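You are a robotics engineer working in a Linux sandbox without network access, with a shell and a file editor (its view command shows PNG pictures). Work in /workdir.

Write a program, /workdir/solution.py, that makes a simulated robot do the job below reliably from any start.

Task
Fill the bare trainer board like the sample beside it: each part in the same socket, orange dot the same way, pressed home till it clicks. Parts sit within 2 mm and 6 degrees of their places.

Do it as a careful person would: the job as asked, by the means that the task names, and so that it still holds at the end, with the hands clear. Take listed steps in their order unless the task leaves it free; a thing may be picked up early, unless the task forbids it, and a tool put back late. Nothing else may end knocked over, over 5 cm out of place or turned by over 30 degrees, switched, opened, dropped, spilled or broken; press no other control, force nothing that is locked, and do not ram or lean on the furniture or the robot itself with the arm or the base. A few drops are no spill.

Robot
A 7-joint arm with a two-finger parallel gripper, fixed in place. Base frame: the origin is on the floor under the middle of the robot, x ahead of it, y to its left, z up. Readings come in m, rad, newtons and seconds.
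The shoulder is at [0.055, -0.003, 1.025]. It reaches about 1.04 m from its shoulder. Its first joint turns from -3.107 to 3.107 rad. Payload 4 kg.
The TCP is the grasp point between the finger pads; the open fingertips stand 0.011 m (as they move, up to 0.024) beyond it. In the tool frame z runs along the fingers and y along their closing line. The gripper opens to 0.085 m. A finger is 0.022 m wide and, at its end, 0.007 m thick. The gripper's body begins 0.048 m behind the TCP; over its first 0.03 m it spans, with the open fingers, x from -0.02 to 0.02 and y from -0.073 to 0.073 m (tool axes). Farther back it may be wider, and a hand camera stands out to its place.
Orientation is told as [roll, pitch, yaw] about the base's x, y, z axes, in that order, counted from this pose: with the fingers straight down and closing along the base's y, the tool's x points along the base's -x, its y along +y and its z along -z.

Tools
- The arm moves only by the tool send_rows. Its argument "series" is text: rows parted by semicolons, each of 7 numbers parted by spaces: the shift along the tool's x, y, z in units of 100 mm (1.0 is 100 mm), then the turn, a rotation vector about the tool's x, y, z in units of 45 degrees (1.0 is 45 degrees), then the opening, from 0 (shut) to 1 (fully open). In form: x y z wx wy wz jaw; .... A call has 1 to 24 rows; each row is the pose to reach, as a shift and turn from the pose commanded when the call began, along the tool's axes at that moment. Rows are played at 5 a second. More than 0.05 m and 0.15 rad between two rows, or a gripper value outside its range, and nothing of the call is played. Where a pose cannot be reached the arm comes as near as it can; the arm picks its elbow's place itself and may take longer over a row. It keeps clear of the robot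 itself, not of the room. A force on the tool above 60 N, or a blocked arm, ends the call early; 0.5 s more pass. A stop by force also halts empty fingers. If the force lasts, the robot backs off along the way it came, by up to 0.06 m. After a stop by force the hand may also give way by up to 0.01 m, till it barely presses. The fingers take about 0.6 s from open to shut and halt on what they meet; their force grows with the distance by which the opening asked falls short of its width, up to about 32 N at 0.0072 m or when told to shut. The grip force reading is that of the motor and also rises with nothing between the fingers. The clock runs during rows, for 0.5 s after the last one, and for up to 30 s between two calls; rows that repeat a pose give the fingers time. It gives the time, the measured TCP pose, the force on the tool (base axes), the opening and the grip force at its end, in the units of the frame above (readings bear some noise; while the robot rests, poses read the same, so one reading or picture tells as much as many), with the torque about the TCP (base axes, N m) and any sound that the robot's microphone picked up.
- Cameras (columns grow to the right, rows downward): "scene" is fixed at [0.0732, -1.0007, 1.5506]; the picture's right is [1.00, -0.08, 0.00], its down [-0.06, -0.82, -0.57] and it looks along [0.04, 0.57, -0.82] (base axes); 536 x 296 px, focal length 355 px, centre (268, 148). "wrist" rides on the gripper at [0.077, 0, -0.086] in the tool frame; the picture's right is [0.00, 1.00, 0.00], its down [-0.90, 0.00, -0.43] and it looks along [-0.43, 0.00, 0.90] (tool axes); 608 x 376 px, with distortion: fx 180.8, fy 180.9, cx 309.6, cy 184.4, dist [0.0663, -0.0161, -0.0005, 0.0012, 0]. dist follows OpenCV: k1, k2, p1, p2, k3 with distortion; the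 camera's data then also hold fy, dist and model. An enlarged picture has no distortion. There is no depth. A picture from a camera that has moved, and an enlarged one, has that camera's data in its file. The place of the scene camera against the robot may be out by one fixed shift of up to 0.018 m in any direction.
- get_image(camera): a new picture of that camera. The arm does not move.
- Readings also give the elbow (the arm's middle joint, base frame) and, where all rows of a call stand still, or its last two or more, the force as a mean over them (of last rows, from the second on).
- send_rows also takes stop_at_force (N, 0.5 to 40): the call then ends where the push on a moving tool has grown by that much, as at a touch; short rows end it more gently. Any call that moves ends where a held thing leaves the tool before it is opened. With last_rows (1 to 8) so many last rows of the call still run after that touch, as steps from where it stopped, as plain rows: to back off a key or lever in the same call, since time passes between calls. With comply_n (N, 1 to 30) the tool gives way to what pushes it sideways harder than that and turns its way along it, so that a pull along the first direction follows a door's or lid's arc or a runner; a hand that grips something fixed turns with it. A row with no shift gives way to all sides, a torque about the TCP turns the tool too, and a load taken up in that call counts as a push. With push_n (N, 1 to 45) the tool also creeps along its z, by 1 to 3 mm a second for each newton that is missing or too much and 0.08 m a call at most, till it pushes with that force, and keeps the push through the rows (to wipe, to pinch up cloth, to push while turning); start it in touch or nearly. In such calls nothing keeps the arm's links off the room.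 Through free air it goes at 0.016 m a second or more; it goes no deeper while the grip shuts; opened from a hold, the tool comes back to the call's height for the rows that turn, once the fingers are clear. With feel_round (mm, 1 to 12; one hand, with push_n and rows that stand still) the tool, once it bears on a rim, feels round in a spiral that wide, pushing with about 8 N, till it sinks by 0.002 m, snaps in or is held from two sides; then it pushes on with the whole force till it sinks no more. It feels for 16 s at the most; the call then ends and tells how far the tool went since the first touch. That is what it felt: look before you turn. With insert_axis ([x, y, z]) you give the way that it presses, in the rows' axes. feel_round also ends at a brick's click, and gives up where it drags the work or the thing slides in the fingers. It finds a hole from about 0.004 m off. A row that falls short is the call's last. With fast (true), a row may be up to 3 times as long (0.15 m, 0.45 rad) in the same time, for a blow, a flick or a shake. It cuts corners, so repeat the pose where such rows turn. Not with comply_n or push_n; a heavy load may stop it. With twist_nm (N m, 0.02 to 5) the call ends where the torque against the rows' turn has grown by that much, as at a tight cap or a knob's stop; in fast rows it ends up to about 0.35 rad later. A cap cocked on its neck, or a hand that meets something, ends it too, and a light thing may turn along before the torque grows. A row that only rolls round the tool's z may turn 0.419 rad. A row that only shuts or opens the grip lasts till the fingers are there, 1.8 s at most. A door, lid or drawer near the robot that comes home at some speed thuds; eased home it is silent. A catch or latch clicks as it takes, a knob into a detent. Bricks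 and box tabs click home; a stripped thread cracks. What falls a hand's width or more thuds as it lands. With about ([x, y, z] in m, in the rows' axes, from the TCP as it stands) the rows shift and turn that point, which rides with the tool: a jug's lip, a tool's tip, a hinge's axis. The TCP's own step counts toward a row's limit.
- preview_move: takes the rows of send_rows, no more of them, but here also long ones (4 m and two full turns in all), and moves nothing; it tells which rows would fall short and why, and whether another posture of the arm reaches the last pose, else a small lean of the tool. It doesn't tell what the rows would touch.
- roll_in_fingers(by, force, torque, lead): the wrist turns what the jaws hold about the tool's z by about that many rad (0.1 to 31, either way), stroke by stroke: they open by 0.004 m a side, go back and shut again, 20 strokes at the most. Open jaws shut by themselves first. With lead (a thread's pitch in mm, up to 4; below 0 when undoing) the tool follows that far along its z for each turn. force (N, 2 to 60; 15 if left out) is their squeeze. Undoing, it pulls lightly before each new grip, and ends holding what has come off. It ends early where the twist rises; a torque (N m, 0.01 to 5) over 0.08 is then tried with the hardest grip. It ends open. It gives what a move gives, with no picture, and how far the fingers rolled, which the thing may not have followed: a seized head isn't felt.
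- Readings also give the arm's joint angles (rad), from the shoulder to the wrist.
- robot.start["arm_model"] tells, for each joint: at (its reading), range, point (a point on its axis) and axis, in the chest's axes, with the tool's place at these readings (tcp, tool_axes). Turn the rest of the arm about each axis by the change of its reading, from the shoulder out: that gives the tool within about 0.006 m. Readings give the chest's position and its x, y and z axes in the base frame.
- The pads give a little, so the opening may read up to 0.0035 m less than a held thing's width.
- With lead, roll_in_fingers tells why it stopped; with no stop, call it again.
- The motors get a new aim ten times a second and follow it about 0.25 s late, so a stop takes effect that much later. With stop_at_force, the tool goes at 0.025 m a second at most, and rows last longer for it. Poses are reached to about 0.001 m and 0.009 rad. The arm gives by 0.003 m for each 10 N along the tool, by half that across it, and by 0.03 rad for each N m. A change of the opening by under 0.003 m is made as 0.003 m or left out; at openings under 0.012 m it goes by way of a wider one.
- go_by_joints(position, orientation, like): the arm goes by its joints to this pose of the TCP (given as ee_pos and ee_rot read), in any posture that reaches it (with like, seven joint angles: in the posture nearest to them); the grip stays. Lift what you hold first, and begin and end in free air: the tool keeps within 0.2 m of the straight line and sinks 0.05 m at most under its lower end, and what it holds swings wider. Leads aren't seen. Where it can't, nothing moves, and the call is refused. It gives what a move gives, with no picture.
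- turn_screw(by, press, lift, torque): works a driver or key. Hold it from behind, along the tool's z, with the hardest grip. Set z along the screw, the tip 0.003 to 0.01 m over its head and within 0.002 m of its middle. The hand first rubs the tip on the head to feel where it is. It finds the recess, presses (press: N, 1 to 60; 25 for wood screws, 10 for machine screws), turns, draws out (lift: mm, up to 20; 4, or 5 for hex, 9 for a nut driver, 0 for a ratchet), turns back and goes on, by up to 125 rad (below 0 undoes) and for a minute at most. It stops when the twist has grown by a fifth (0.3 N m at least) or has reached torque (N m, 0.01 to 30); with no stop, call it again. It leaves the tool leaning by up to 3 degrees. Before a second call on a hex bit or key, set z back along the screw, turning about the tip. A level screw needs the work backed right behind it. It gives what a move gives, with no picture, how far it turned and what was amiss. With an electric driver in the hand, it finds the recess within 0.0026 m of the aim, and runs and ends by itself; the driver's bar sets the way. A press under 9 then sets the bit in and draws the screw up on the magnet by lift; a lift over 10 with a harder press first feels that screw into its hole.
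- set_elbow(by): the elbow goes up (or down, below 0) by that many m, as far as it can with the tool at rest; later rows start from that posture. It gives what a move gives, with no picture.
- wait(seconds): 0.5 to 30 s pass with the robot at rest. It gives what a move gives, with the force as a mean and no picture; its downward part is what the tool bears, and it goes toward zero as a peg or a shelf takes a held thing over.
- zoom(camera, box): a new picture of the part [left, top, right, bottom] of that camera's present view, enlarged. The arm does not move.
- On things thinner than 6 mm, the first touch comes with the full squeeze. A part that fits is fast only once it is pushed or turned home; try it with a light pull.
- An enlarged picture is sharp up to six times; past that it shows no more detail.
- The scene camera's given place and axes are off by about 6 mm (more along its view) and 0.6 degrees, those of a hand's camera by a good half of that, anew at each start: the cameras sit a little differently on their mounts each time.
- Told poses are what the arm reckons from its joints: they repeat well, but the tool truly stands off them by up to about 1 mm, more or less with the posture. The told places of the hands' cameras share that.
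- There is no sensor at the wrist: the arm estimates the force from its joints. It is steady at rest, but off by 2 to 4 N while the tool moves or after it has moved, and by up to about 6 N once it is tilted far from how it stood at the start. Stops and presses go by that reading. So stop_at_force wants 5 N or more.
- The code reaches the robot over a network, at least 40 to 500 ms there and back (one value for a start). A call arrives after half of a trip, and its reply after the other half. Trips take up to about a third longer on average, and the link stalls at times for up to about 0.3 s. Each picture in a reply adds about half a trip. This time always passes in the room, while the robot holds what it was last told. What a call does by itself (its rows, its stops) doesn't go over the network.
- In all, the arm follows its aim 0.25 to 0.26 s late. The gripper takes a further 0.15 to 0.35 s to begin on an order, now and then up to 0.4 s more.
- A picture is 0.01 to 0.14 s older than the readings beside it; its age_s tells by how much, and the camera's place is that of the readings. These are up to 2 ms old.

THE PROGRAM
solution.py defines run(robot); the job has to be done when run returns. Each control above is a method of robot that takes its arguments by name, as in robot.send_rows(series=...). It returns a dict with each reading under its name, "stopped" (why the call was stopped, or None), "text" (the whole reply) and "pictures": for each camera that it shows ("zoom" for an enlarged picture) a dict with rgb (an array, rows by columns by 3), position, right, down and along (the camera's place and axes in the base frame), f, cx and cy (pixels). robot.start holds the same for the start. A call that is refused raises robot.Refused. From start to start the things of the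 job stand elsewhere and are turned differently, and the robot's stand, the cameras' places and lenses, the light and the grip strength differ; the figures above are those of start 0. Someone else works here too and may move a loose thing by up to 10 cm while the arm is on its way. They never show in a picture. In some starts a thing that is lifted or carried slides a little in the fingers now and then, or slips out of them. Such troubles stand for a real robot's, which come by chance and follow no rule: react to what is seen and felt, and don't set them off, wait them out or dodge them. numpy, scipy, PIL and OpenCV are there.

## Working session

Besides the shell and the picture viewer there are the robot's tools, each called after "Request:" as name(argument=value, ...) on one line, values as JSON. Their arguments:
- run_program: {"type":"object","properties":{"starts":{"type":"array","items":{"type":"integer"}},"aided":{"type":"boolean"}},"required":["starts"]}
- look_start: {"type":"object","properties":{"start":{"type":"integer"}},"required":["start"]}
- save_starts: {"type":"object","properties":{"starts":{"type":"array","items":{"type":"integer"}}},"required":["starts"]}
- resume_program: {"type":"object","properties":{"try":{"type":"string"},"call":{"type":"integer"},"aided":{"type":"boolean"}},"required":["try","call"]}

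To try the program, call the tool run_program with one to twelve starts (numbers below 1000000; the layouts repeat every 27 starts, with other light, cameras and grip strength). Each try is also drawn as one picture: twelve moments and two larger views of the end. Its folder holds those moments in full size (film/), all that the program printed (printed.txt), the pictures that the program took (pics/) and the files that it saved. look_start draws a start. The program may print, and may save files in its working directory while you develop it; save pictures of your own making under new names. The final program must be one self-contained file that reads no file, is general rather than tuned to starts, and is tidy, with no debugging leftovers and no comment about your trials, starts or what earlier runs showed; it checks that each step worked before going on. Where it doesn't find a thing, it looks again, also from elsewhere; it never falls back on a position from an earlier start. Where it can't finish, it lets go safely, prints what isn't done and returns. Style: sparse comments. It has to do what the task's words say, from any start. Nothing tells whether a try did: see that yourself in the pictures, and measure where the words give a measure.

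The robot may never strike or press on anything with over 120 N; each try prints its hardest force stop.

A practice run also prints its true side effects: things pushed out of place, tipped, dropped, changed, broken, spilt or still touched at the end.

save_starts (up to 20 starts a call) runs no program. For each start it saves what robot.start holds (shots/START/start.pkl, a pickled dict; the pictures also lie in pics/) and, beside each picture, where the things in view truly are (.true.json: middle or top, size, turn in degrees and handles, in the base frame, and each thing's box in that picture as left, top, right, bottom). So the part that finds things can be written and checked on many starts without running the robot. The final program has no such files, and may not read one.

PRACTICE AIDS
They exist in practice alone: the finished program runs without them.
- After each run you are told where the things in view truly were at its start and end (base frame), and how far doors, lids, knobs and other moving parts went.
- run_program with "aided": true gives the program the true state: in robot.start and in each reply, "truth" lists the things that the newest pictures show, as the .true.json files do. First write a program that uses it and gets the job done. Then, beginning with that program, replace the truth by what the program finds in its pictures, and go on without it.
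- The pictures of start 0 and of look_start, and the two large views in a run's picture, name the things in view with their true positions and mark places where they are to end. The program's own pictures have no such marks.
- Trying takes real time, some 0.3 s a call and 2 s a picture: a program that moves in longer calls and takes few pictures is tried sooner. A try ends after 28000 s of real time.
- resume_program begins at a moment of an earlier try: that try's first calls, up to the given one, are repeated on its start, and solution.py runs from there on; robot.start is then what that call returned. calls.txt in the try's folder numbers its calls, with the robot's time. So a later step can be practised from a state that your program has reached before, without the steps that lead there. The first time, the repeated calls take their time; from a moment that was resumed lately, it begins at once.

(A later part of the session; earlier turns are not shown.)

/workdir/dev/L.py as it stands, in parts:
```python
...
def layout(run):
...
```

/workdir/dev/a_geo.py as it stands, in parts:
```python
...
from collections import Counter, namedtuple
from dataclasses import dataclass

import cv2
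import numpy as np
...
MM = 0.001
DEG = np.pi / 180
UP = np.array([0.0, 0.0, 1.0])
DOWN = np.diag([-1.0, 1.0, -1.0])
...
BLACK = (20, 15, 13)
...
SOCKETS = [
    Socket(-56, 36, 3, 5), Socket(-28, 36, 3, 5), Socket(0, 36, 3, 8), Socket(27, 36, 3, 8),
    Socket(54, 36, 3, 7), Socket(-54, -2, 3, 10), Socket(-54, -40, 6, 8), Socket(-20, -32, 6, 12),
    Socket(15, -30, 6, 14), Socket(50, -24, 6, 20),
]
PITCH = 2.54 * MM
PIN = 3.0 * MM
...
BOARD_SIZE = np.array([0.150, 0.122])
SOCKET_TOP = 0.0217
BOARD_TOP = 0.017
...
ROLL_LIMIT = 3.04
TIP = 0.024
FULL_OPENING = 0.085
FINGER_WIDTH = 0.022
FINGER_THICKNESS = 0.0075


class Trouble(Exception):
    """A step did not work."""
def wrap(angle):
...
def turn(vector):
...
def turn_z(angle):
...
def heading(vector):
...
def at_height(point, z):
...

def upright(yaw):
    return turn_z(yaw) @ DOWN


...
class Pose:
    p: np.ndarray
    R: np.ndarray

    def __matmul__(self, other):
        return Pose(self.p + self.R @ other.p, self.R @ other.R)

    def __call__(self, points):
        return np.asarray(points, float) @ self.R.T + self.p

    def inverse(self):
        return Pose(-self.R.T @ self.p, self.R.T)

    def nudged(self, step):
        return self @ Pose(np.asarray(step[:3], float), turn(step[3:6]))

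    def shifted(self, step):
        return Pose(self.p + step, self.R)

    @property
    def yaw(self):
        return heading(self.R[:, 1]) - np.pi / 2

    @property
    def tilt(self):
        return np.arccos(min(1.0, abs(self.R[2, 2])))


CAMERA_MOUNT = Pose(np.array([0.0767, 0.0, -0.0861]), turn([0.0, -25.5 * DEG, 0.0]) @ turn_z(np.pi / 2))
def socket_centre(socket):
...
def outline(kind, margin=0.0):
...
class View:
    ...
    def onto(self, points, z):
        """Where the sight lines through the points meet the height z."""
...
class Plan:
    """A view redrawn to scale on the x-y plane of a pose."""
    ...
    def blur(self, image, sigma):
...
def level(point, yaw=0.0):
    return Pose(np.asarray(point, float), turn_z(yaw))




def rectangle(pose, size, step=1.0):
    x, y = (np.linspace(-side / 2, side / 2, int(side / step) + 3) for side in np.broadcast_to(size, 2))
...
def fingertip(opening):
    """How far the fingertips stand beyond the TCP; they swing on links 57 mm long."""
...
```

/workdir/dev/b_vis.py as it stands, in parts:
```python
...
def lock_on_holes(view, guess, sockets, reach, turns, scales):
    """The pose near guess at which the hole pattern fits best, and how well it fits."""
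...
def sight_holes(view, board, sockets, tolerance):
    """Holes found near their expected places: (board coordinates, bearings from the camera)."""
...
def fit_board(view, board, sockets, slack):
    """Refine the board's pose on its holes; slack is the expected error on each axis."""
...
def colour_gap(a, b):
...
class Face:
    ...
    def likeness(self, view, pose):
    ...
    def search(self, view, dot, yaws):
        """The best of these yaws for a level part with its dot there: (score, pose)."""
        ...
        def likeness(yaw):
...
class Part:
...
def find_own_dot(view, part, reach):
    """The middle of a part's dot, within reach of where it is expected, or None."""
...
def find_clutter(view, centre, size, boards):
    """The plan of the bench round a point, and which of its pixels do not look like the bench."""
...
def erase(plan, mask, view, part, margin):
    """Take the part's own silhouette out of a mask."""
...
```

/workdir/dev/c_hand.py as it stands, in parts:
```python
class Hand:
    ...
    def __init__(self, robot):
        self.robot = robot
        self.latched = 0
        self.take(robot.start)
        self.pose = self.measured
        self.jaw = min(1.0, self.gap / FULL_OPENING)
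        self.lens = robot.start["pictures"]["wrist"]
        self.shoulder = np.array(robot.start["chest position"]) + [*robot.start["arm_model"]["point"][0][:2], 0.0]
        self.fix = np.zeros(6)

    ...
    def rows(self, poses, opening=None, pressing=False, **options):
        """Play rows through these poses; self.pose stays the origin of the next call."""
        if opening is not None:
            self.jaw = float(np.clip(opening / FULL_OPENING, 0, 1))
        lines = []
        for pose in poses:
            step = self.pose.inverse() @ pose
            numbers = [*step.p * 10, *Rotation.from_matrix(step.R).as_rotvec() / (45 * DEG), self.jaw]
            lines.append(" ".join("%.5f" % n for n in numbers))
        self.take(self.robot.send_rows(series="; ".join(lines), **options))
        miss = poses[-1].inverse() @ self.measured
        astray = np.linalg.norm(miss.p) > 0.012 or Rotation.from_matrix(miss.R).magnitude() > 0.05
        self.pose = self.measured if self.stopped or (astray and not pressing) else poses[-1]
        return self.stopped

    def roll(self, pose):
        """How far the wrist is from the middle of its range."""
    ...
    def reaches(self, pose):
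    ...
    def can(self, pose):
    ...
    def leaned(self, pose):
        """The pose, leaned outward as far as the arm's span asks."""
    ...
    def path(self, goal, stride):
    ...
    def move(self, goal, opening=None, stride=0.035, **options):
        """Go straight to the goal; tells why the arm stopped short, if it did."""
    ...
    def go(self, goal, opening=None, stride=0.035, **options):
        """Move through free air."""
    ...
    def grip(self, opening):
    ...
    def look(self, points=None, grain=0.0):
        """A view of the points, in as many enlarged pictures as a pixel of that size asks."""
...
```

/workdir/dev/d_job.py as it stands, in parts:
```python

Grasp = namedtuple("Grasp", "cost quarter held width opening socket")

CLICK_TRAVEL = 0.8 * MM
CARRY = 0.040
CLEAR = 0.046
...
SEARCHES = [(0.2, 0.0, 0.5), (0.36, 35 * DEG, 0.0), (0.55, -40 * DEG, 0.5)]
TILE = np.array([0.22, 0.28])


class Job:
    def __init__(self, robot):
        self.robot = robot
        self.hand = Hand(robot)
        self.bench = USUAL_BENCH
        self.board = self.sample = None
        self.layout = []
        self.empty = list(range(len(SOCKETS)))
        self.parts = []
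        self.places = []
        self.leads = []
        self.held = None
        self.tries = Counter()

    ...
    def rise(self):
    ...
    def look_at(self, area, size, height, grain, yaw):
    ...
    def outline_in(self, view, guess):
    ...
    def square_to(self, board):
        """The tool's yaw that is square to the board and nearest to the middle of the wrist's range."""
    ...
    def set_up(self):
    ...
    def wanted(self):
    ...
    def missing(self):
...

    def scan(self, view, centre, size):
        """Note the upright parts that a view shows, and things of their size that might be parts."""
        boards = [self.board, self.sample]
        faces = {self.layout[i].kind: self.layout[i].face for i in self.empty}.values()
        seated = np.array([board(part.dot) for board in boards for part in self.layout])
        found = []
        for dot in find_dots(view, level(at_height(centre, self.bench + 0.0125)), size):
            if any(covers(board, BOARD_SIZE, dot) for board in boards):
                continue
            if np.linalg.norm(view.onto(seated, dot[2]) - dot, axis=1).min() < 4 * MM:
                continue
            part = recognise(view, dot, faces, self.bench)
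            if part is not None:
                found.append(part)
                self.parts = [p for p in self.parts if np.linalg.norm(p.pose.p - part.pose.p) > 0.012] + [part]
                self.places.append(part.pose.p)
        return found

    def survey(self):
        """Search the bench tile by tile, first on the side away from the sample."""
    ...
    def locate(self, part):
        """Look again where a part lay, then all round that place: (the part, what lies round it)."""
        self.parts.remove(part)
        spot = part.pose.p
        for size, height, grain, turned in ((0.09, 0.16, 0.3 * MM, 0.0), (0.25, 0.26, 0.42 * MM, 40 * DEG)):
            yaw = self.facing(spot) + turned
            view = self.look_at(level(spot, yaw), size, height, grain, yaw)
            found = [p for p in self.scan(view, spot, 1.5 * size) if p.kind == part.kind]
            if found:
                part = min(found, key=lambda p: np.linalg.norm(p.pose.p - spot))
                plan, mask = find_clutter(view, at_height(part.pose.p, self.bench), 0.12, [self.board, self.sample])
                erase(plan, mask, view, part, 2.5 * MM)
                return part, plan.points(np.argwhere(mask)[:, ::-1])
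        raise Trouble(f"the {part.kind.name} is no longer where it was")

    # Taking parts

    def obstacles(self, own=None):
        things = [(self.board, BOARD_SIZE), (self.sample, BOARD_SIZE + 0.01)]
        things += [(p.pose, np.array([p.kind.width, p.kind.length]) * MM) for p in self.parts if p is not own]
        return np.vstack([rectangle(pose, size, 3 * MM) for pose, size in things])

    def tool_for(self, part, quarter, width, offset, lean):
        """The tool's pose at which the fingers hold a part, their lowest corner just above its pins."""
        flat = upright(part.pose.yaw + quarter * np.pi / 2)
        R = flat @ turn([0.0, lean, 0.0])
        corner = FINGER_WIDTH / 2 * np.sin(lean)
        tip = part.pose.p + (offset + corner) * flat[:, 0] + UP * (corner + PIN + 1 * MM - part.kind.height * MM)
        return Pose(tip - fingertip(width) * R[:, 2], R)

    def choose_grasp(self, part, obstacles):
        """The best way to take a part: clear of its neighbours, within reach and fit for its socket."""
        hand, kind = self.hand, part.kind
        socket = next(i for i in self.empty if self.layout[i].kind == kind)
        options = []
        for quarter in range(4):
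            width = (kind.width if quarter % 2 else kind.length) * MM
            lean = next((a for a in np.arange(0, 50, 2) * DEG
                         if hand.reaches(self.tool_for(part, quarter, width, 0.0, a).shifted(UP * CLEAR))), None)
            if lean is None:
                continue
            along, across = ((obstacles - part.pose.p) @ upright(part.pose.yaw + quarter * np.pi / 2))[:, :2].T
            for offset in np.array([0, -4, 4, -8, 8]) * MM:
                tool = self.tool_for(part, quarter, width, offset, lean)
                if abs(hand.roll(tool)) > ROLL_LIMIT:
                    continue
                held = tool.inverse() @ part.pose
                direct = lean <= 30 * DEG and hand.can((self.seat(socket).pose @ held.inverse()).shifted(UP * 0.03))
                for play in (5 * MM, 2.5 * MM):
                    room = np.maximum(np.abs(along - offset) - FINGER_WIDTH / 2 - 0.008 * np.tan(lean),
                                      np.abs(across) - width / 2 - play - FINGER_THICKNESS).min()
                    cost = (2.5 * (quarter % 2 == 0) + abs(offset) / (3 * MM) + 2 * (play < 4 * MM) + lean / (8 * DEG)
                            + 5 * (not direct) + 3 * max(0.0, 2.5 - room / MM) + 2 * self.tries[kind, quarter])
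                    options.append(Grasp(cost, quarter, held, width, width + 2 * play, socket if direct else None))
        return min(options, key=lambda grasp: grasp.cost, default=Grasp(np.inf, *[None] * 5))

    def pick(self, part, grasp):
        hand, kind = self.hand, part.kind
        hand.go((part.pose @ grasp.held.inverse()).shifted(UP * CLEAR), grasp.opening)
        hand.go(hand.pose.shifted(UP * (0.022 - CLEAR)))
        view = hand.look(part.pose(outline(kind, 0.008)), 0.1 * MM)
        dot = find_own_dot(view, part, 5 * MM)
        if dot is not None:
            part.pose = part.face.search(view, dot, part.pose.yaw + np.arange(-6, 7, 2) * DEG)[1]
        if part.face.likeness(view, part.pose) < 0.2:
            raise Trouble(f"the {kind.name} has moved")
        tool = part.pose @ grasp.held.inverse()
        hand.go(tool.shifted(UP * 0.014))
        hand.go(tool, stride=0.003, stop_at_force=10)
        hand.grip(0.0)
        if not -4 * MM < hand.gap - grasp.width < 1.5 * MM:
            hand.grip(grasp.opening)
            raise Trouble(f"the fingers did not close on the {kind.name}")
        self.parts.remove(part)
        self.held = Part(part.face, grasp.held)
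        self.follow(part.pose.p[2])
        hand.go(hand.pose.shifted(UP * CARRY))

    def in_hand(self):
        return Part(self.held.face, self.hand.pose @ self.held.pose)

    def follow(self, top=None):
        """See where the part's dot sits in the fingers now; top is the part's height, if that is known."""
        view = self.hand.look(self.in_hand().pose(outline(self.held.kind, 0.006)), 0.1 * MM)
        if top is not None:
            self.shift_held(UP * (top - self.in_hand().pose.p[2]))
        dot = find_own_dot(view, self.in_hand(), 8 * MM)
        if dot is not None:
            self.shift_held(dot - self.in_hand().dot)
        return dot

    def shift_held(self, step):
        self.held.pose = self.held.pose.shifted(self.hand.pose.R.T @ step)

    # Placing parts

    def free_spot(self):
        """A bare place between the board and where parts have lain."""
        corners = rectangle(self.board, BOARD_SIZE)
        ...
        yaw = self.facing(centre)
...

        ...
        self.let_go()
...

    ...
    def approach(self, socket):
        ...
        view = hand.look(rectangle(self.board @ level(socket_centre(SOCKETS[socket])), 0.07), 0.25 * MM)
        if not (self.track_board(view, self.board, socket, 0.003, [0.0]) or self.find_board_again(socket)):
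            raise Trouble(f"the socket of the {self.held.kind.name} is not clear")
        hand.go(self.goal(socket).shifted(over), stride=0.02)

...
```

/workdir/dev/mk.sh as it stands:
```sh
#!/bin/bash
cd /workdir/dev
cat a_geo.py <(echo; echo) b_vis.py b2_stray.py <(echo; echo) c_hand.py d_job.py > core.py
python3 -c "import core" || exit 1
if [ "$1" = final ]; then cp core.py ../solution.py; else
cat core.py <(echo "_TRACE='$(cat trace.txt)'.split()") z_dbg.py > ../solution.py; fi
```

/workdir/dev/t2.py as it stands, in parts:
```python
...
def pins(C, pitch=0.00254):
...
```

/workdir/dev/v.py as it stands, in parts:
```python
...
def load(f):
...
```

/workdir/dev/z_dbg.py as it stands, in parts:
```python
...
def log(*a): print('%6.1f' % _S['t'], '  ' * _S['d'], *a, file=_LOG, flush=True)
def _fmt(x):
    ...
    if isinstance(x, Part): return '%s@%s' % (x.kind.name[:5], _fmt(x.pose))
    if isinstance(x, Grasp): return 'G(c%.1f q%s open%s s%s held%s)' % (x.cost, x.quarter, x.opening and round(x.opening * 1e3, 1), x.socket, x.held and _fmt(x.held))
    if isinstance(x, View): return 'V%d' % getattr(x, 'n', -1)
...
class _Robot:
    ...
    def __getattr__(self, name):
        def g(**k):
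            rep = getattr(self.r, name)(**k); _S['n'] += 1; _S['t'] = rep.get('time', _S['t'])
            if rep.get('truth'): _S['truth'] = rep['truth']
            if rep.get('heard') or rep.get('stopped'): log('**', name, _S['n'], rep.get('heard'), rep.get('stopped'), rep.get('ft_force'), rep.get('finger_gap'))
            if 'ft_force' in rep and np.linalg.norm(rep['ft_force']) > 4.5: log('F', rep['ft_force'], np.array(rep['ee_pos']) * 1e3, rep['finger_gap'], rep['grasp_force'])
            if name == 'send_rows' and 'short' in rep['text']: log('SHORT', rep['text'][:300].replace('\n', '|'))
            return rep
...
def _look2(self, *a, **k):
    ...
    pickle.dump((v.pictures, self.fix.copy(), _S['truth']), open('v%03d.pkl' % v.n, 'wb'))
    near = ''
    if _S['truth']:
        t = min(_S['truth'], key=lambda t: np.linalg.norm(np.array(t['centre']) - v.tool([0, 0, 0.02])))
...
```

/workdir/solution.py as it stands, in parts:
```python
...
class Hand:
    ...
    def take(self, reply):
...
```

```bash
cd /workdir/dev; mkdir -p old1; cp a_geo.py b_vis.py b2_stray.py c_hand.py d_job.py old1/
python3 - <<'EOF'
import re
a=open('a_geo.py').read()
a=a.replace('''FINGER_THICKNESS = 0.0075
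''','''FINGER_THICKNESS = 0.0075
EMPTY_GAP = 0.006
LEAN_BACK, LEAN_FORWARD = -25 * DEG, 60 * DEG
''')
a=a.replace('''def upright(yaw):
    return turn_z(yaw) @ DOWN
''','''def upright(yaw, lean=0.0):
    """The tool's axes with the fingers down; a forward lean raises the camera's side."""
    return turn_z(yaw) @ DOWN @ turn([0.0, lean, 0.0])
''')
a=a.replace('''
    @property
    def tilt(self):
        return np.arccos(min(1.0, abs(self.R[2, 2])))
''','''
    @property
    def tilt(self):
        return np.arccos(np.clip(self.R[2, 2], -1, 1))
''')
a=a.replace('''turn_z(yaw))




def rectangle''','''turn_z(yaw))


def rectangle''')
a=a.rstrip('\n')+'''


def hand_clearance(tool, width, opening, points):
    """How far the points stay outside the hand while its fingers move between a width and an opening."""
    boxes = [((-FINGER_WIDTH / 2, width / 2 - 0.002, -0.02),
              (FINGER_WIDTH / 2, opening / 2 + FINGER_THICKNESS, fingertip(width))),
             ((-0.02, -1.0, -0.08), (0.02, 0.045 + opening / 3, -0.016)),
             ((-0.046, -1.0, -0.4), (0.046, 0.046, -0.078)),
             ((0.0, -1.0, -0.12), (0.1, 0.03, -0.07))]
    local = tool.inverse()(points)
    local[:, 1] = np.abs(local[:, 1])
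    return min(np.maximum(low - local, local - high).max(1).min() for low, high in boxes)
'''
open('a_geo.py','w').write(a)

c=open('c_hand.py').read()
c=c.replace('''        self.latched = 0
''','''        self.latched = 0
        self.loaded = False
        self.slipped_at = None
''')
c=c.replace('''        miss = poses[-1].inverse() @ self.measured
''','''        if self.loaded and self.gap < EMPTY_GAP:
            self.slipped_at = self.measured if self.stopped else self.pose
            self.loaded, self.stopped = False, "the part slipped out"
        miss = poses[-1].inverse() @ self.measured
''')
open('c_hand.py','w').write(c)
EOF
cat > b2_stray.py <<'EOF'


def body(kind):
    """The corners of a part without its pins."""
    levels = ((kind.face, 0.0), (kind.width, 4.0), (kind.width, kind.height - PIN / MM))
    return np.array([[a * w / 2, b * kind.length / 2, -z] for a in (-1, 1) for b in (-1, 1) for w, z in levels]) * MM


def filling(kind, count):
    """Points spread evenly through a part's body."""
    cells = (np.array(list(np.ndindex(count, count, count))) + 0.5) / count
    return (cells - [0.5, 0.5, 1.0]) * body_size(kind)


def body_size(kind):
    return np.array([kind.width * MM, kind.length * MM, kind.height * MM - PIN])


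def socket_top(board, socket, step=1.0):
    return rectangle(board @ level(socket_centre(socket)), np.array([socket.rows + 1, socket.pins]) * PITCH, step)


def block(top, depth):
    return np.vstack([top, top - UP * depth])


class Evidence:
    """How far each pixel of a view speaks for a certain part, or for the known things behind it."""

    def __init__(self, view, centre, size, face, boards, others):
        self.view, self.plan = view, Plan(view, level(centre), size, 0.5 * MM)
        plan = self.plan
        rgb = plan.blur(cv2.morphologyEx(plan.rgb, cv2.MORPH_OPEN, np.ones((4, 4))), 0.3 * MM)
        tops = [board.shifted(UP * (BOARD_TOP - SOCKET_TOP)) for board in boards]
        solid = self.shade([block(rectangle(top, BOARD_SIZE + 0.002), BOARD_TOP) for top in tops])
        green = self.shade([rectangle(top, BOARD_SIZE - 0.006) for top in tops])
        sockets = self.shade([block(socket_top(board, socket), SOCKET_TOP - BOARD_TOP)
                              for board in boards for socket in SOCKETS])
        parts = [self.shade([part.pose(body(part.kind))]) for part in others]
        taken = np.any([sockets, ~plan.seen, *parts], axis=0)
        areas = [(~solid, ~solid & ~taken), (green, green & ~taken), (solid & ~green, solid & ~green & ~taken)]
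        behind = [(area, np.median(rgb[pure], axis=0)) for area, pure in areas if pure.sum() > 40]
        behind += [(sockets, BLACK)] + [(area, c) for area, part in zip(parts, others) for c in part.face.colours]
        other = np.full(plan.seen.shape, 1.0)
        for area, colour in behind:
            area = cv2.dilate(area.astype(np.uint8), np.ones((7, 7))) > 0
            other[area] = np.minimum(other[area], colour_gap(rgb[area], colour))
        own = np.min([colour_gap(rgb, colour) for colour in face.colours], axis=0)
        self.body = (np.clip((other - np.minimum(own, 0.6)) / 0.25, -1, 1) * plan.seen).astype(np.float32)
        gap = colour_gap(plan.rgb, face.dot_colour)
        self.dot = np.clip((np.minimum(own, other).clip(0.2, 0.6) - gap) / 0.2, -0.3, 1) * plan.seen
        self.dot = plan.blur(self.dot.astype(np.float32), 0.5 * MM)

    def pixels(self, points):
        plan = self.plan
        return (self.view.onto(points, plan.pose.p[2]) - plan.pose.p)[..., :2] / plan.step + plan.half

    def shade(self, solids):
        mask = np.zeros(self.plan.seen.shape, np.uint8)
        for points in solids:
            cv2.fillConvexPoly(mask, cv2.convexHull((self.pixels(points) * 8).astype(np.int32)), 1, shift=3)
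        return mask > 0

    def at(self, image, points):
        return cv2.remap(image, self.pixels(points).astype(np.float32), None, cv2.INTER_LINEAR)

    def for_body(self, points):
        return self.body[self.shade([points])].sum() * (self.plan.step / MM) ** 2

    def for_dot(self, part):
        sight = self.view.camera.p - part.dot
        facing = part.pose.R[:, 2] @ sight / np.linalg.norm(sight)
        return np.clip(3 * facing - 0.3, 0, 1) * self.at(self.dot, part.dot[None, None])[0, 0]

    def for_outline(self, part):
        """How much of the part's silhouette is borne out, less what spills over it."""
        inside = self.shade([part.pose(body(part.kind))])
        near, far = (cv2.dilate(inside.astype(np.uint8), np.ones((n, n))) > 0 for n in (13, 25))
        return self.body[inside].mean() - 2 * self.body[far & ~near].clip(0).mean() if inside.any() else 0.0


def likely_spots(evidence, centre, reach, bench):
    """Points at which most views show a lump of the part's colour, the likeliest first."""
    span = np.arange(-reach, reach, 2 * MM)
    grid = np.stack(np.meshgrid(centre[0] + span, centre[1] + span, bench + np.arange(5, 42, 3) * MM), -1)
    grid = grid.reshape(len(span), -1, 3)
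    votes = np.sort([e.at(e.plan.blur(e.body, 3 * MM), grid) for e in evidence], axis=0)[:-1].mean(0).ravel()
    grid, spots = grid.reshape(-1, 3), []
    while votes.max() > 0.3 and len(spots) < 3:
        spots.append(grid[votes.argmax()])
        votes[np.linalg.norm((grid - spots[-1])[:, :2], axis=1) < 0.025] = 0.0
    return spots


def fit_stray(evidence, face, spot, bench):
    """The pose of a part that lies any way up near a spot."""
    kind, random = face.kind, np.random.default_rng(0)
    to_top = level(UP * body_size(kind)[2] / 2)
    corners = to_top(body(kind))

    def merit(pose, with_dot):
        total = np.mean([e.for_body(pose(corners)) for e in evidence])
        total -= 20 * max(0.0, bench - pose(corners)[:, 2].min()) / MM
        if with_dot:
            total += 40 * np.mean([e.for_dot(Part(face, pose @ to_top)) for e in evidence])
        return total

    def climb(pose, stride, steps, with_dot=False):
        best = merit(pose, with_dot)
        for scale in np.geomspace(stride, stride / 5, steps):
            step = random.normal(size=6) * (random.random(6) < 0.5) * scale
            trial = Pose(pose.p + step[:3], cv2.Rodrigues(step[3:] / 0.012)[0] @ pose.R)
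            value = merit(trial, with_dot)
            if value >= best:
                best, pose = value, trial
        return best, pose

    starts = [Pose(spot, turn_z(yaw * DEG) @ turn([pitch * DEG, 0, 0]) @ turn([0, roll * DEG, 0]))
              for yaw in range(0, 180, 30) for pitch in (0, -40, 40, 90) for roll in (0, 90)]
    rough = sorted((climb(pose, 4 * MM, 60) for pose in starts), key=lambda fit: -fit[0])[:5]
    box = max((climb(pose, 2 * MM, 250) for _, pose in rough), key=lambda fit: fit[0])[1]
    twins = [Pose(box.p, box.R @ turn_z(flip) @ turn([0, roll * DEG, 0]))
             for flip in (0, np.pi) for roll in range(0, 360, 90)]
    pose = max((climb(pose, 1.2 * MM, 250, True) for pose in twins), key=lambda fit: fit[0])[1]
    return Part(face, pose @ to_top)
EOF
python3 - <<'EOF'
d=open('/workdir/dev/d_job.py').read()
head=d[:d.index('    # Taking parts')]
head=head.replace('"cost quarter held width opening socket"','"cost way held width opening socket"')
head=head.replace('''        self.leads = []
        self.held = None
''','''        self.lost = []
        self.held = self.rest = None
''')
head=head.replace('''TILE = np.array([0.22, 0.28])
''','''TILE = np.array([0.22, 0.28])
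CLUTTER_HEIGHT = 0.014
''')
head=head.replace('''    def scan(self, view, centre, size):
        """Note the upright parts that a view shows, and things of their size that might be parts."""''','''    def filled(self):
        return [socket for socket in range(len(self.layout)) if socket not in self.empty]

    def scan(self, view, centre, size):
        """Note the upright parts that a view shows on the bench."""''')
head=head.replace('''                plan, mask = find_clutter(view, at_height(part.pose.p, self.bench), 0.12, [self.board, self.sample])
                erase(plan, mask, view, part, 2.5 * MM)
                return part, plan.points(np.argwhere(mask)[:, ::-1])
        raise Trouble(f"the {part.kind.name} is no longer where it was")
''','''                return part, self.clutter(view, part.pose.p, 0.12, part)
        raise Trouble(f"the {part.kind.name} is no longer where it was")

    def clutter(self, view, centre, size, own):
        """Points on whatever else lies on the bench."""
        plan, mask = find_clutter(view, at_height(centre, self.bench), size, [self.board, self.sample])
        erase(plan, mask, view, own, 2.5 * MM)
        return plan.points(2 * np.argwhere(mask[::2, ::2])[:, ::-1]) + UP * CLUTTER_HEIGHT

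    def evidence(self, face, spot, size, height, grain):
        """Look at a place from four sides."""
        others = [self.seat(socket) for socket in self.filled()] + self.parts
        others += [Part(part.face, self.sample @ part.pose) for part in self.layout]
        spot, found = at_height(spot, self.bench + 0.015), []
        outward = -turn_z(self.facing(spot))[:, 0]
        self.rise()
        for side, out in ((90, 1), (90, -1), (-90, -1), (-90, 1)):
            tool = Pose(spot + 0.07 * out * outward + UP * height, upright(self.facing(spot) + side * DEG))
            self.hand.go(self.hand.leaned(tool), 0.0)
            view = self.hand.look(rectangle(level(spot), size), grain)
            found.append(Evidence(view, spot, size + 0.025, face, [self.board, self.sample], others))
        return found

    def hunt(self, lost):
        """Find a part that may lie any way up, first round where it was lost, then all over the work area."""
        tiles = [lost.centre]
        for point in np.vstack([rectangle(self.board, BOARD_SIZE), *self.places]):
            if min(np.abs(point - tile)[:2].max() for tile in tiles) > 0.065:
                tiles.append(point)
        for tile in sorted(tiles, key=lambda tile: np.linalg.norm(tile - lost.centre)):
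            for spot in likely_spots(self.evidence(lost.face, tile, 0.17, 0.15, 0.45 * MM), tile, 0.08, self.bench):
                close = self.evidence(lost.face, spot, 0.075, 0.08, 0.3 * MM)
                for spot in likely_spots(close, spot, 0.016, self.bench)[:1]:
                    part = fit_stray(close, lost.face, spot, self.bench)
                    if np.mean([e.for_outline(part) for e in close]) > 0.2:
                        return part
        raise Trouble(f"the {lost.kind.name} was not found")
''')
tail='''    # Taking parts

    def obstacles(self, own=None):
        """Points on the tops of the boards and of the known parts."""
        points = [rectangle(self.board.shifted(UP * (BOARD_TOP - SOCKET_TOP)), BOARD_SIZE, 3 * MM),
                  rectangle(self.sample.shifted(UP * 0.01), BOARD_SIZE + 0.01, 5 * MM)]
        points += [socket_top(self.board, SOCKETS[socket], 3 * MM) for socket in self.empty]
        points += [rectangle(part.pose, body_size(part.kind)[:2], 3 * MM)
                   for part in self.parts + [self.seat(socket) for socket in self.filled()] if part is not own]
        return np.vstack(points)

    def tool_for(self, part, quarter, width, offset, lean):
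        """The tool's pose at which the fingers hold a part, their lowest corner just above its pins."""
        yaw = part.pose.yaw + quarter * np.pi / 2
        R = upright(yaw, lean)
        corner = FINGER_WIDTH / 2 * np.sin(lean)
        tip = part.pose.p + (offset + corner) * upright(yaw)[:, 0] + UP * (corner + 1 * MM - body_size(part.kind)[2])
        return Pose(tip - fingertip(width) * R[:, 2], R)

    def choose_grasp(self, part, obstacles):
        """The best way to take a part: clear of its neighbours, within reach and fit for its socket."""
        hand, kind = self.hand, part.kind
        socket = next(i for i in self.empty if self.layout[i].kind == kind)
        options = []
        for quarter in range(4):
            width = (kind.width if quarter % 2 else kind.length) * MM
            lean = next((a for a in np.arange(0, 50, 2) * DEG
                         if hand.reaches(self.tool_for(part, quarter, width, 0.0, a).shifted(UP * CLEAR))), None)
            if lean is None:
                continue
            along, across = ((obstacles - part.pose.p) @ upright(part.pose.yaw + quarter * np.pi / 2))[:, :2].T
            for offset in np.array([0, -4, 4, -8, 8]) * MM:
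                tool = self.tool_for(part, quarter, width, offset, lean)
                if abs(hand.roll(tool)) > ROLL_LIMIT:
                    continue
                held = tool.inverse() @ part.pose
                direct = lean <= 30 * DEG and hand.can((self.seat(socket).pose @ held.inverse()).shifted(UP * 0.03))
                for play in (5 * MM, 2.5 * MM):
                    room = np.maximum(np.abs(along - offset) - FINGER_WIDTH / 2 - 0.008 * np.tan(lean),
                                      np.abs(across) - width / 2 - play - FINGER_THICKNESS).min()
                    cost = (2.5 * (quarter % 2 == 0) + abs(offset) / (3 * MM) + 2 * (play < 4 * MM) + lean / (8 * DEG)
                            + 5 * (not direct) + 3 * max(0.0, 2.5 - room / MM) + 2 * self.tries[kind, quarter])
                    options.append(Grasp(cost, quarter, held, width, width + 2 * play, socket if direct else None))
        return min(options, key=lambda grasp: grasp.cost, default=NO_GRASP)

    def pinches(self, part):
        """The tool's turns that close on two opposite faces of a part, whichever way up it lies."""
        for axis, width in enumerate(np.array([part.kind.width, part.kind.length, part.kind.height]) * MM):
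            for sign in (1, -1):
                line = sign * part.pose.R[:, axis]
                leans = [a for a in np.array([-25, -12, 0, 15, 30, 45]) * DEG if abs(line[2]) < 0.75
                         and self.hand.can(Pose(part.centre + UP * 0.07, upright(heading(line) - np.pi / 2, a)))]
                for lean in [a for a in leans if a <= 0] or leans[:1]:
                    yield (axis, sign), width, lean, upright(heading(line) - np.pi / 2, lean)

    def choose_pinch(self, part):
        """The best way to take a part that has fallen: with a good bite, and so that it can be turned up."""
        points = np.vstack([self.obstacles(), rectangle(level(at_height(part.centre, self.bench)), 0.1, 3 * MM)])
        points = points[np.linalg.norm(points - part.centre, axis=1) < 0.14]
        inner, options = part.pose(filling(part.kind, 7)), []
        for way, width, lean, R in self.pinches(part):
            span = np.ptp(part.pose(outline(part.kind)) @ R[:, 1])
            rest = unrest(best_lean(R.T @ part.pose.R, LEAN_FORWARD)[1])
            for offset, play in product(np.array([0, -5, 5, -10, 10]) * MM, (5 * MM, 3 * MM)):
                opening = min(span + 2 * play, FULL_OPENING)
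                deepest = Pose(part.centre + offset * R[:, 0] + (3 * MM - fingertip(width)) * R[:, 2], R)
                tool = next((tool for tool in (deepest.shifted(UP * lift * MM) for lift in range(14))
                             if hand_clearance(tool, width, opening, points) > 1.2 * MM), None)
                if tool is None:
                    continue
                x, _, z = tool.inverse()(inner).T
                share = np.mean((np.abs(x) < FINGER_WIDTH / 2) & (z < fingertip(width)))
                bite = share * body_size(part.kind).prod() / width / MM ** 2
                cost = (max(0.0, 60 - bite) / 5 + rest / (15 * DEG) + (span - width) / (2 * MM) + abs(lean) / (25 * DEG)
                        + abs(offset) / (5 * MM) + 2 * (play < 4 * MM) + (0.5, 0.0, 3.0)[way[0]]
                        + 3 * self.tries[part.kind, way])
                if bite > 12:
                    options.append(Grasp(cost, way, tool.inverse() @ part.pose, width, opening, None))
        return min(options, key=lambda grasp: grasp.cost, default=NO_GRASP)

    def hover(self, part, grasp):
        tool = part.pose @ grasp.held.inverse()
        self.rise()
        self.hand.go(Pose(at_height(tool.p, self.bench + CLEAR + TIP + 0.003), tool.R), grasp.opening)
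        return tool

    def aim(self, part):
        """Take a close look at an upright part from just above it."""
        view = self.hand.look(part.pose(outline(part.kind, 0.008)), 0.1 * MM)
        dot = find_own_dot(view, part, 5 * MM)
        if dot is not None:
            part.pose = part.face.search(view, dot, part.pose.yaw + np.arange(-6, 7, 2) * DEG)[1]
        if part.face.likeness(view, part.pose) < 0.2:
            raise Trouble(f"the {part.kind.name} has moved")

    def close_on(self, part, grasp, squeeze):
        hand, tool = self.hand, part.pose @ grasp.held.inverse()
        self.tries[part.kind, grasp.way] += 1
        hand.go(tool.shifted(UP * 0.016))
        hand.go(tool, stride=0.003, stop_at_force=10)
        hand.grip(squeeze)
        if not grasp.width - 4.5 * MM < hand.gap < grasp.opening - 3 * MM:
            hand.grip(grasp.opening)
            raise Trouble(f"the fingers did not close on the {part.kind.name}")
        self.tries[part.kind, grasp.way] -= 1
        self.held, self.rest, hand.loaded = Part(part.face, grasp.held), tool, True

    def pick(self, part, grasp):
        hand = self.hand
        hand.go(self.hover(part, grasp).shifted(UP * 0.022))
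        self.aim(part)
        self.close_on(part, grasp, 0.0)
        self.parts.remove(part)
        self.follow(part.pose.p[2])
        hand.go(hand.pose.shifted(UP * CARRY))

    def in_hand(self):
        return Part(self.held.face, self.hand.pose @ self.held.pose)

    def follow(self, top=None):
        """See where the part's dot sits in the fingers now; top is the part's height, if that is known."""
        view = self.hand.look(self.in_hand().pose(outline(self.held.kind, 0.006)), 0.1 * MM)
        if top is not None:
            self.shift_held(UP * (top - self.in_hand().pose.p[2]))
        dot = find_own_dot(view, self.in_hand(), 8 * MM)
        if dot is not None:
            self.shift_held(dot - self.in_hand().dot)

    def shift_held(self, step):
        self.held.pose = self.held.pose.shifted(self.hand.pose.R.T @ step)

    # Putting parts down

    def free_spots(self, own):
        """Bare places between the board and where parts have lain, and the things round them."""
        ground = Delaunay(np.vstack([rectangle(self.board, BOARD_SIZE), *self.places])[:, :2])
        centre = at_height(np.mean([*self.places, own.centre], axis=0), self.bench)
        yaw = self.facing(centre)
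        view = self.look_at(level(centre, yaw), 0.3, 0.3, 0.9 * MM, yaw)
        things = np.vstack([self.clutter(view, centre, 0.3, own)[::3], self.obstacles(own)])
        spots = rectangle(level(centre, yaw), 0.22, 0.012)
        room = np.minimum(cKDTree(things[:, :2]).query(spots[:, :2])[0], 0.05)
        far = np.maximum(np.linalg.norm((spots - self.hand.shoulder)[:, :2], axis=1) - 0.6, 0.0)
        cost = 0.5 * far - room + 0.03 * np.linalg.norm(spots - own.centre, axis=1)
        cost += ground.find_simplex(spots[:, :2]) < 0
        return [(cost[i], spots[i]) for i in np.argsort(cost)[:24]], things

    def plan_rest(self, part, grasp):
        """The tool's pose at which the part can be put on a bare place, as near to upright as the hand can lean."""
        spots, things = self.free_spots(part)
        fingers = rectangle(level(UP * fingertip(grasp.width)), FINGER_WIDTH)
        solid = np.vstack([grasp.held(outline(part.kind)), fingers])
        options = []
        for limit in (LEAN_FORWARD, 45 * DEG, 30 * DEG):
            lean, ends = best_lean(grasp.held.R, limit)
            # A lean across the arm's plane keeps the wrist from straightening.
            for (cost, spot), side in product(spots, np.array([-70, -50, 50, 70]) * DEG):
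                R = upright(self.facing(spot) + side, lean)
                middle = R @ Part(part.face, grasp.held).centre
                tool = Pose(spot - at_height(middle, (solid @ R[2]).min()), R)
                if self.hand.can(tool.shifted(UP * CLEAR)):
                    room = hand_clearance(tool, 0.0, grasp.width + 0.012, things)
                    options.append((cost / 0.005 + unrest(ends) / (10 * DEG) + max(0.0, 6 - room / MM), tool))
        if not options:
            raise Trouble(f"there is no place to put the {part.kind.name} down")
        return min(options, key=lambda option: option[0])[1]

    def set_down(self, tool):
        hand = self.hand
        swing = np.linalg.norm(self.held.pose(outline(self.held.kind))[:, ::2], axis=1).max()
        height = max(self.bench + CARRY + swing, hand.pose.p[2])
        hand.go(Pose(at_height(hand.pose.p, height), hand.pose.R), 0.0)
        hand.go(Pose(at_height(tool.p, height), tool.R), stride=0.02)
        hand.go(tool.shifted(UP * 0.014))
        hand.move(tool.shifted(-UP * 0.002), stride=0.002, stop_at_force=6)
        part = self.let_go(0.012)
        if part.pose.tilt < 2 * DEG:
            self.parts.append(Part(part.face, level(at_height(part.pose.p, self.bench + part.kind.height * MM),
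                                                    part.pose.yaw)))
        else:
            self.lost.append(part)

    def let_go(self, wider):
        part, self.held, self.hand.loaded = self.in_hand(), None, False
        self.hand.grip(max(self.hand.gap, 0.01) + wider)
        return part

    # Fitting parts

    def track_board(self, view, guess, socket, reach, turns):
        """Update the board's pose on the holes in view; tells whether this socket is seen bare."""
        sockets = [SOCKETS[i] for i in self.empty]
        board = lock_on_holes(view, guess, sockets, reach, turns, [1.0])[0]
        board = fit_board(view, board, sockets, np.array([2e-3, 2e-3, 1e-6, 1e-6, 1e-6, 2e-3]))[0]
        if board is None or len(sight_holes(view, board, [SOCKETS[socket]], 0.5 * MM)[0]) < 1.5 * SOCKETS[socket].pins:
            return False
        self.board = board
        return True

    def find_board_again(self, socket):
        yaw = self.square_to(self.board)
        guess = self.outline_in(self.look_at(self.board, None, 0.3, None, yaw), self.board)
        guess = level(guess.p, min(guess.yaw + np.array([0, np.pi]), key=lambda a: abs(wrap(a - self.board.yaw))))
        view = self.look_at(guess, BOARD_SIZE + 0.012, 0.17, 0.3 * MM, self.square_to(guess))
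        return self.track_board(view, guess, socket, 0.008, np.arange(-3, 3.1, 0.5) * DEG)

    def goal(self, socket):
        return self.seat(socket).pose @ self.held.pose.inverse()

    def approach(self, socket):
        """Bring the held part over its socket, stopping short of it to see that it is bare."""
        hand, over = self.hand, UP * (CARRY + PIN - SOCKET_TOP)
        ahead = at_height(self.goal(socket).R[:, 0], 0.0)
        ahead /= np.linalg.norm(ahead)
        short = ahead * np.ptp(self.seat(socket).pose(outline(self.held.kind)) @ ahead)
        hand.go(self.goal(socket).shifted(over - short), stride=0.02)
        view = hand.look(rectangle(self.board @ level(socket_centre(SOCKETS[socket])), 0.07), 0.25 * MM)
        if not self.track_board(view, self.board, socket, 0.003, [0.0]):
            kind = self.held.kind
            self.set_down(self.rest)
            self.find_board_again(socket)
            raise Trouble(f"the socket of the {kind.name} was not seen bare")
        hand.go(self.goal(socket).shifted(over), stride=0.02)

    def enter(self, socket):
        """Lower the pins into the socket. An early touch tells that the part has slid down in the fingers."""
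        hand = self.hand
        for _ in range(4):
            hand.go(self.goal(socket).shifted(UP * 0.008))
            self.follow()
            goal = self.goal(socket)
            hand.go(goal.shifted(UP * 0.005))
            hand.go(goal.shifted(-UP * 0.0015), stride=0.002)
            early = hand.measured.p[2] - goal.p[2] - CLICK_TRAVEL
            if early < 0.9 * MM:
                return
            sight = self.in_hand().dot - (hand.pose @ CAMERA_MOUNT).p
            self.shift_held(sight * early / -sight[2])
        raise Trouble(f"the {self.held.kind.name} does not enter its socket")

    def press(self, limit):
        """Push straight down till there is a click, the force is at its limit or the fingers slide."""
        hand = self.hand
        latched, start = hand.latched, Pose(at_height(hand.pose.p, hand.measured.p[2]), hand.pose.R)
        for depth in np.arange(9, 31, 3) * MM:
            deeper = start.shifted(-UP * depth)
            hand.rows(hand.path(deeper, 0.002) + [deeper] * 2, pressing=True)
            slid = start.p[2] - hand.measured.p[2] > 0.003
            if hand.latched > latched or hand.stopped or hand.force[2] > limit or slid:
                break
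        # A little of the push stays on, so that the hand never draws the part out again.
        hand.move(Pose(at_height(start.p, hand.measured.p[2] - 0.003), start.R), stride=0.004, pressing=True)

    def insert(self, socket):
        hand, latched = self.hand, self.hand.latched
        self.approach(socket)
        self.enter(socket)
        if hand.latched <= latched:
            self.press(28.0)
        part = self.let_go(0.007)
        self.lost.append(part)
        hand.go(hand.pose.shifted(UP * 0.035))
        if not self.is_seated(socket):
            raise Trouble(f"the {part.kind.name} is not in its socket")
        self.lost.remove(part)
        self.empty.remove(socket)
        if hand.latched <= latched:
            self.press_top(socket)

    def press_top(self, socket):
        """Press a part home with the shut fingertips."""
        hand = self.hand
        goal = Pose(self.seat(socket).pose.p + UP * TIP, upright(self.square_to(self.board)))
        self.rise()
        hand.go(goal.shifted(UP * 0.025), 0.0)
        hand.grip(0.0)
        hand.go(goal.shifted(UP * 0.006))
        hand.move(goal.shifted(-UP * 0.002), stride=0.002)
        self.press(38.0)
        hand.go(goal.shifted(UP * 0.03))

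    def is_seated(self, socket):
        """Whether the part's dot is seen in its place, from here or else from another side."""
        seat = self.seat(socket)
        view = self.hand.look(seat.pose(outline(seat.kind, 0.006)), 0.1 * MM)
        for side in (60, -60, None):
            if find_own_dot(view, seat, 1.5 * MM) is not None:
                return True
            if side:
                view = self.look_at(level(seat.dot), 0.03, 0.14, 0.15 * MM, self.facing(seat.dot) + side * DEG)
        return False

    # The whole job

    def fit(self, part):
        part, clutter = self.locate(part)
        grasp = self.choose_grasp(part, np.vstack([self.obstacles(part), clutter]))
        if grasp is NO_GRASP:
            raise Trouble(f"the {part.kind.name} is out of reach")
        rest = self.plan_rest(part, grasp) if grasp.socket is None else None
        self.pick(part, grasp)
        if rest is None:
            self.insert(grasp.socket)
        else:
            self.set_down(rest)

    def retrieve(self, lost):
        """Find a fallen part and, unless it stands on the bench, put it there nearer to upright."""
        self.lost.remove(lost)
        self.tries[lost.kind] += 1
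        part = self.hunt(lost)
        if part.pose.tilt < 12 * DEG:
            if part.pose.p[2] < self.bench + (part.kind.height + 3) * MM:
                self.parts.append(part)
                return
            for socket in self.empty:
                seat = self.seat(socket)
                if seat.kind == part.kind and np.linalg.norm(seat.dot - part.dot) < 3 * MM and self.is_seated(socket):
                    self.empty.remove(socket)
                    self.press_top(socket)
                    return
        self.lost.append(part)
        grasp = self.choose_pinch(part)
        if grasp is NO_GRASP:
            raise Trouble(f"the fingers cannot get at the {part.kind.name}")
        rest = self.plan_rest(part, grasp)
        self.hover(part, grasp)
        self.close_on(part, grasp, grasp.width - 0.008)
        self.lost.remove(part)
        self.set_down(rest)

    def free_hand(self):
        """Put back a part that is still held, or note where it fell."""
        if self.held is not None and self.hand.loaded:
            self.set_down(self.rest)
        elif self.held is not None:
            self.lost.append(Part(self.held.face, self.hand.slipped_at @ self.held.pose))
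            self.held = None

    def step(self):
        self.parts = [part for part in self.parts if part.kind in self.wanted()]
        lost = [part for part in self.lost if part.kind in self.missing()
                and (self.tries[part.kind] < 6 or not self.parts)]
        if lost:
            self.retrieve(lost[0])
        elif self.parts:
            self.fit(min(self.parts, key=lambda part: self.choose_grasp(part, self.obstacles(part)).cost))
        else:
            self.survey()
            if not self.parts:
                self.lost = [Part(self.layout[socket].face, self.board) for socket in self.empty]

    def work(self):
        self.set_up()
        for _ in range(MOST_STEPS):
            try:
                self.free_hand()
                if not self.empty:
                    break
                self.step()
            except Trouble as trouble:
                print("Trying again:", trouble)
        self.rise()
        self.hand.go(self.hand.pose.shifted(UP * 0.08))


def run(robot):
    job = Job(robot)
    job.work()
    print("left", job.empty)
'''
head=head.replace('''
CLICK_TRAVEL''','''NO_GRASP = Grasp(np.inf, *[None] * 5)

MOST_STEPS = 70
CLICK_TRAVEL''',1)
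head=head.replace('''

class Job:''','''

def unrest(R):
    """How far a part that is turned like this is from standing, and from lying flat on any face."""
    return np.arccos(np.clip(R[2, 2], -1, 1)) + 0.3 * np.arccos(min(1.0, np.abs(R[2]).max()))


def best_lean(held, limit):
    """The lean of the tool that brings a held part nearest to upright, and how the part is then turned."""
    leans = np.arange(LEAN_BACK, limit + 0.5 * DEG, DEG)
    return min(((lean, upright(0.0, lean) @ held) for lean in leans), key=lambda option: unrest(option[1]))


class Job:''')
open('/workdir/dev/d_job.py','w').write(head+tail)
a=open('/workdir/dev/a_geo.py').read()
a=a.replace('from dataclasses import dataclass\n','from dataclasses import dataclass\nfrom itertools import product\n')
open('/workdir/dev/a_geo.py','w').write(a)
EOF
echo "calibrate study_sample survey locate pick plan_rest set_down track_board find_board_again enter press insert press_top is_seated hunt choose_pinch close_on retrieve" > trace.txt
sed -i 's/x.quarter/x.way/' z_dbg.py; ./mk.sh; head -30 d_job.py
```

```text
Grasp = namedtuple("Grasp", "cost way held width opening socket")
NO_GRASP = Grasp(np.inf, *[None] * 5)

MOST_STEPS = 70
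CLICK_TRAVEL = 0.8 * MM
CARRY = 0.040
CLEAR = 0.046
# Rounds of the search for parts: (radius, turn of the camera, shift of the grid).
SEARCHES = [(0.2, 0.0, 0.5), (0.36, 35 * DEG, 0.0), (0.55, -40 * DEG, 0.5)]
TILE = np.array([0.22, 0.28])
CLUTTER_HEIGHT = 0.014


def unrest(R):
    """How far a part that is turned like this is from standing, and from lying flat on any face."""
    return np.arccos(np.clip(R[2, 2], -1, 1)) + 0.3 * np.arccos(min(1.0, np.abs(R[2]).max()))


def best_lean(held, limit):
    """The lean of the tool that brings a held part nearest to upright, and how the part is then turned."""
    leans = np.arange(LEAN_BACK, limit + 0.5 * DEG, DEG)
    return min(((lean, upright(0.0, lean) @ held) for lean in leans), key=lambda option: unrest(option[1]))


class Job:
    def __init__(self, robot):
        self.robot = robot
        self.hand = Hand(robot)
```

```bash
cd /workdir/dev
python3 - <<'EOF'
d=open('d_job.py').read()
d=d.replace('''        if not self.track_board(view, self.board, socket, 0.003, [0.0]):
            kind = self.held.kind
            self.set_down(self.rest)
            self.find_board_again(socket)
            raise Trouble(f"the socket of the {kind.name} was not seen bare")
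''','''        if not (self.track_board(view, self.board, socket, 0.003, [0.0]) or self.find_board_again(socket)):
            raise Trouble(f"the socket of the {self.held.kind.name} is not clear")
''')
d=d.replace('''        self.lost.remove(part)
        self.empty.remove(socket)
        if hand.latched <= latched:
            self.press_top(socket)
''','''        self.lost.remove(part)
        self.accept(socket, hand.latched > latched)

    def accept(self, socket, clicked):
        self.empty.remove(socket)
        self.tries[self.layout[socket].kind] = 0
        if not clicked:
            self.press_top(socket)
''')
d=d.replace('''                    self.empty.remove(socket)
                    self.press_top(socket)
                    return
''','''                    self.accept(socket, False)
                    return
''')
d=d.replace('''    def fit(self, part):
''','''    def fit(self, part):
        self.tries[part.kind] += 1
''')
old=d[d.index('    def step(self):'):]
new='''    def open_kinds(self):
        return [kind for kind in self.wanted() if self.tries[kind] < MOST_TRIES]

    def step(self):
        """Deal with a fallen part first, then with the part that is easiest to take, then search."""
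        self.lost = [part for part in self.lost if part.kind in self.wanted()]
        parts = [part for part in self.parts if part.kind in self.open_kinds()]
        lost = [part for part in self.lost if part.kind in self.missing()
                and self.tries[part.kind] < (MOST_TRIES // 2 if parts else MOST_TRIES)]
        if lost:
            self.retrieve(lost[-1])
        elif parts:
            self.fit(min(parts, key=lambda p: self.choose_grasp(p, self.obstacles(p)).cost + self.tries[p.kind]))
        else:
            self.survey()
            if not any(part.kind in self.open_kinds() for part in self.parts):
                self.tries.update(self.open_kinds() * 5)
                self.lost = [Part(self.layout[socket].face, self.board) for socket in self.empty]

    def fill(self):
        for _ in range(MOST_TRIES * len(SOCKETS)):
            try:
                self.free_hand()
                if not self.open_kinds():
                    return
                self.step()
            except (Trouble, self.robot.Refused) as trouble:
                print("Trying again:", trouble)

    def inspect(self):
        """Look over the filled sockets, and press on their parts while a click is still owed."""
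        view = self.look_at(self.board, BOARD_SIZE + 0.012, 0.18, 0.2 * MM, self.square_to(self.board))
        for socket in self.filled():
            if find_own_dot(view, self.seat(socket), 1.5 * MM) is None and not self.is_seated(socket):
                self.empty.append(socket)
        for socket in self.filled():
            if self.hand.latched < len(self.filled()):
                self.press_top(socket)

    def withdraw(self):
        """Let go of what is still held, on the bench if that can be done, and lift the hand clear."""
        try:
            self.free_hand()
        except Trouble:
            self.let_go(0.012)
        self.hand.move(self.hand.leaned(Pose(at_height(self.hand.pose.p, self.bench + 0.16), self.hand.pose.R)))

    def report(self):
        if not self.layout:
            print("Not done: no part was fitted.")
        elif self.empty:
            print("Not done: not in place:", ", ".join(self.layout[socket].kind.name for socket in self.empty))
        elif self.hand.latched < len(SOCKETS):
            print("Not done: all parts are in place, but not every one was heard to click.")
        else:
            print("Done: all parts are in place and have clicked home.")


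def run(robot):
    job = Job(robot)
    for stage in (job.set_up, job.fill, job.inspect):
        try:
            stage()
        except (Trouble, robot.Refused) as trouble:
            print("Stopped:", trouble)
            break
    job.withdraw()
    job.report()
'''
d=d.replace(old,new).replace('MOST_STEPS = 70','MOST_TRIES = 14')
open('d_job.py','w').write(d)
EOF
cat > x5.py <<'EOF'


_dropped = set()
_approach = Job.approach
def _drop(self, socket):
    hand = self.hand
    if 'rng' not in _S: _S['rng'] = np.random.default_rng(int(abs(self.board.p[0]) * 1e6) % 1000 + _SEED)
    rng = _S['rng']
    if socket in _dropped or rng.random() > _PDROP:
        _dropped.add(socket); return _approach(self, socket)
    _dropped.add(socket)
    poses = hand.path(self.goal(socket).shifted(UP * (CARRY + PIN - SOCKET_TOP)), 0.02)
    n = max(2, int(len(poses) * rng.uniform(0.2, 1.0)))
    tilt = rng.choice([0, 0, 30, 45]) * DEG if hand.reaches(poses[n - 1]) and hand.pose.tilt > 175 * DEG else 0
    if n > 8: hand.go(poses[n - 8], stride=0.02)
    end = poses[min(n + 2, len(poses) - 1)]
    if tilt: end = Pose(end.p, end.R @ turn([0, tilt, 0]))
    poses = hand.path(end, 0.02)[:22]
    lines = []
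    for k, pose in enumerate(poses):
        step = hand.pose.inverse() @ pose
        lines.append(" ".join("%.5f" % x for x in [*step.p * 10, *Rotation.from_matrix(step.R).as_rotvec() / (45 * DEG), 0 if k < len(poses) - (1 if tilt else 5) else (hand.gap + 0.008) / FULL_OPENING]))
    hand.take(self.robot.send_rows(series="; ".join(lines))); hand.pose = hand.measured
    self.robot.wait(seconds=0.5)
    hand.loaded = False; hand.slipped_at = hand.pose
    hand.go(Pose(hand.pose.p + UP * 0.01, upright(hand.pose.yaw)), 0.0)
    log('DROP', self.held.kind.name, 'lean', tilt / DEG)
    raise Trouble("forced drop")
Job.approach = _drop
EOF
cat >> z_dbg.py <<'EOF'
_fs = fit_stray
def fit_stray(ev, face, spot, bench):
    part = _fs(ev, face, spot, bench); j = _S['job']
    ts = [t for v in _S['recent'] for t in v or [] if face.kind.name.split()[0] in t['name'] and 'dead' not in t['name']]
    t = min(ts, key=lambda t: np.linalg.norm(np.array(t['centre']) - part.centre)) if ts else None
    log('FIT', _fmt(part), 'score %.2f' % np.mean([e.for_outline(part) for e in ev]), 'onboard', j.board.inverse()(part.centre) * 1e3, t and ('err', (part.centre - t['centre']) * 1e3, 'true tilt', t['tilt'], 'yaw', t['yaw']))
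    pickle.dump(dict(views=[e.view.n for e in ev], centre=ev[0].plan.pose.p, kind=face.kind.name, pose=(part.pose.p, part.pose.R), truth=t, empty=list(j.empty), board=(j.board.p, j.board.R), parts=[(p.kind.name, p.pose.p, p.pose.R) for p in j.parts]), open('fit%03d.pkl' % ev[0].view.n, 'wb'))
    return part
_lg = Job.let_go
def _let_go(self, w):
    log('letgo joints', np.round(_S.get('q'), 2).tolist(), 'tool', _fmt(self.hand.measured)); return _lg(self, w)
Job.let_go = _let_go
EOF
python3 - <<'EOF'
z=open('/workdir/dev/z_dbg.py').read()
z=z.replace("            if rep.get('truth'): _S['truth'] = rep['truth']\n","            if rep.get('truth'): _S['truth'] = rep['truth']\n            if 'joint angles' in rep: _S['q'] = rep['joint angles']\n            if _S['n'] < 4: log(name, list(rep))\n")
z=z.replace("    near = ''\n","    near = ''; _S['recent'] = _S.get('recent', [])[-3:] + [_S['truth']]\n")
open('/workdir/dev/z_dbg.py','w').write(z)
EOF
./mk.sh; (echo "_SEED=0; _PDROP=0.6"; cat x5.py) >> ../solution.py; python3 -c "
import ast;ast.parse(open('../solution.py').read())"; python3 - <<'EOF'
import pickle
s=pickle.load(open('/workdir/shots/0/start.pkl','rb')); print(list(s))
EOF
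```

```text
['stopped', 'text', 'time', 'ee_pos', 'ee_rot', 'ft_force', 'moment', 'finger_gap', 'grasp_force', 'joint angles', 'elbow', 'chest position', 'chest axes', 'pictures', 'arm_model']
```

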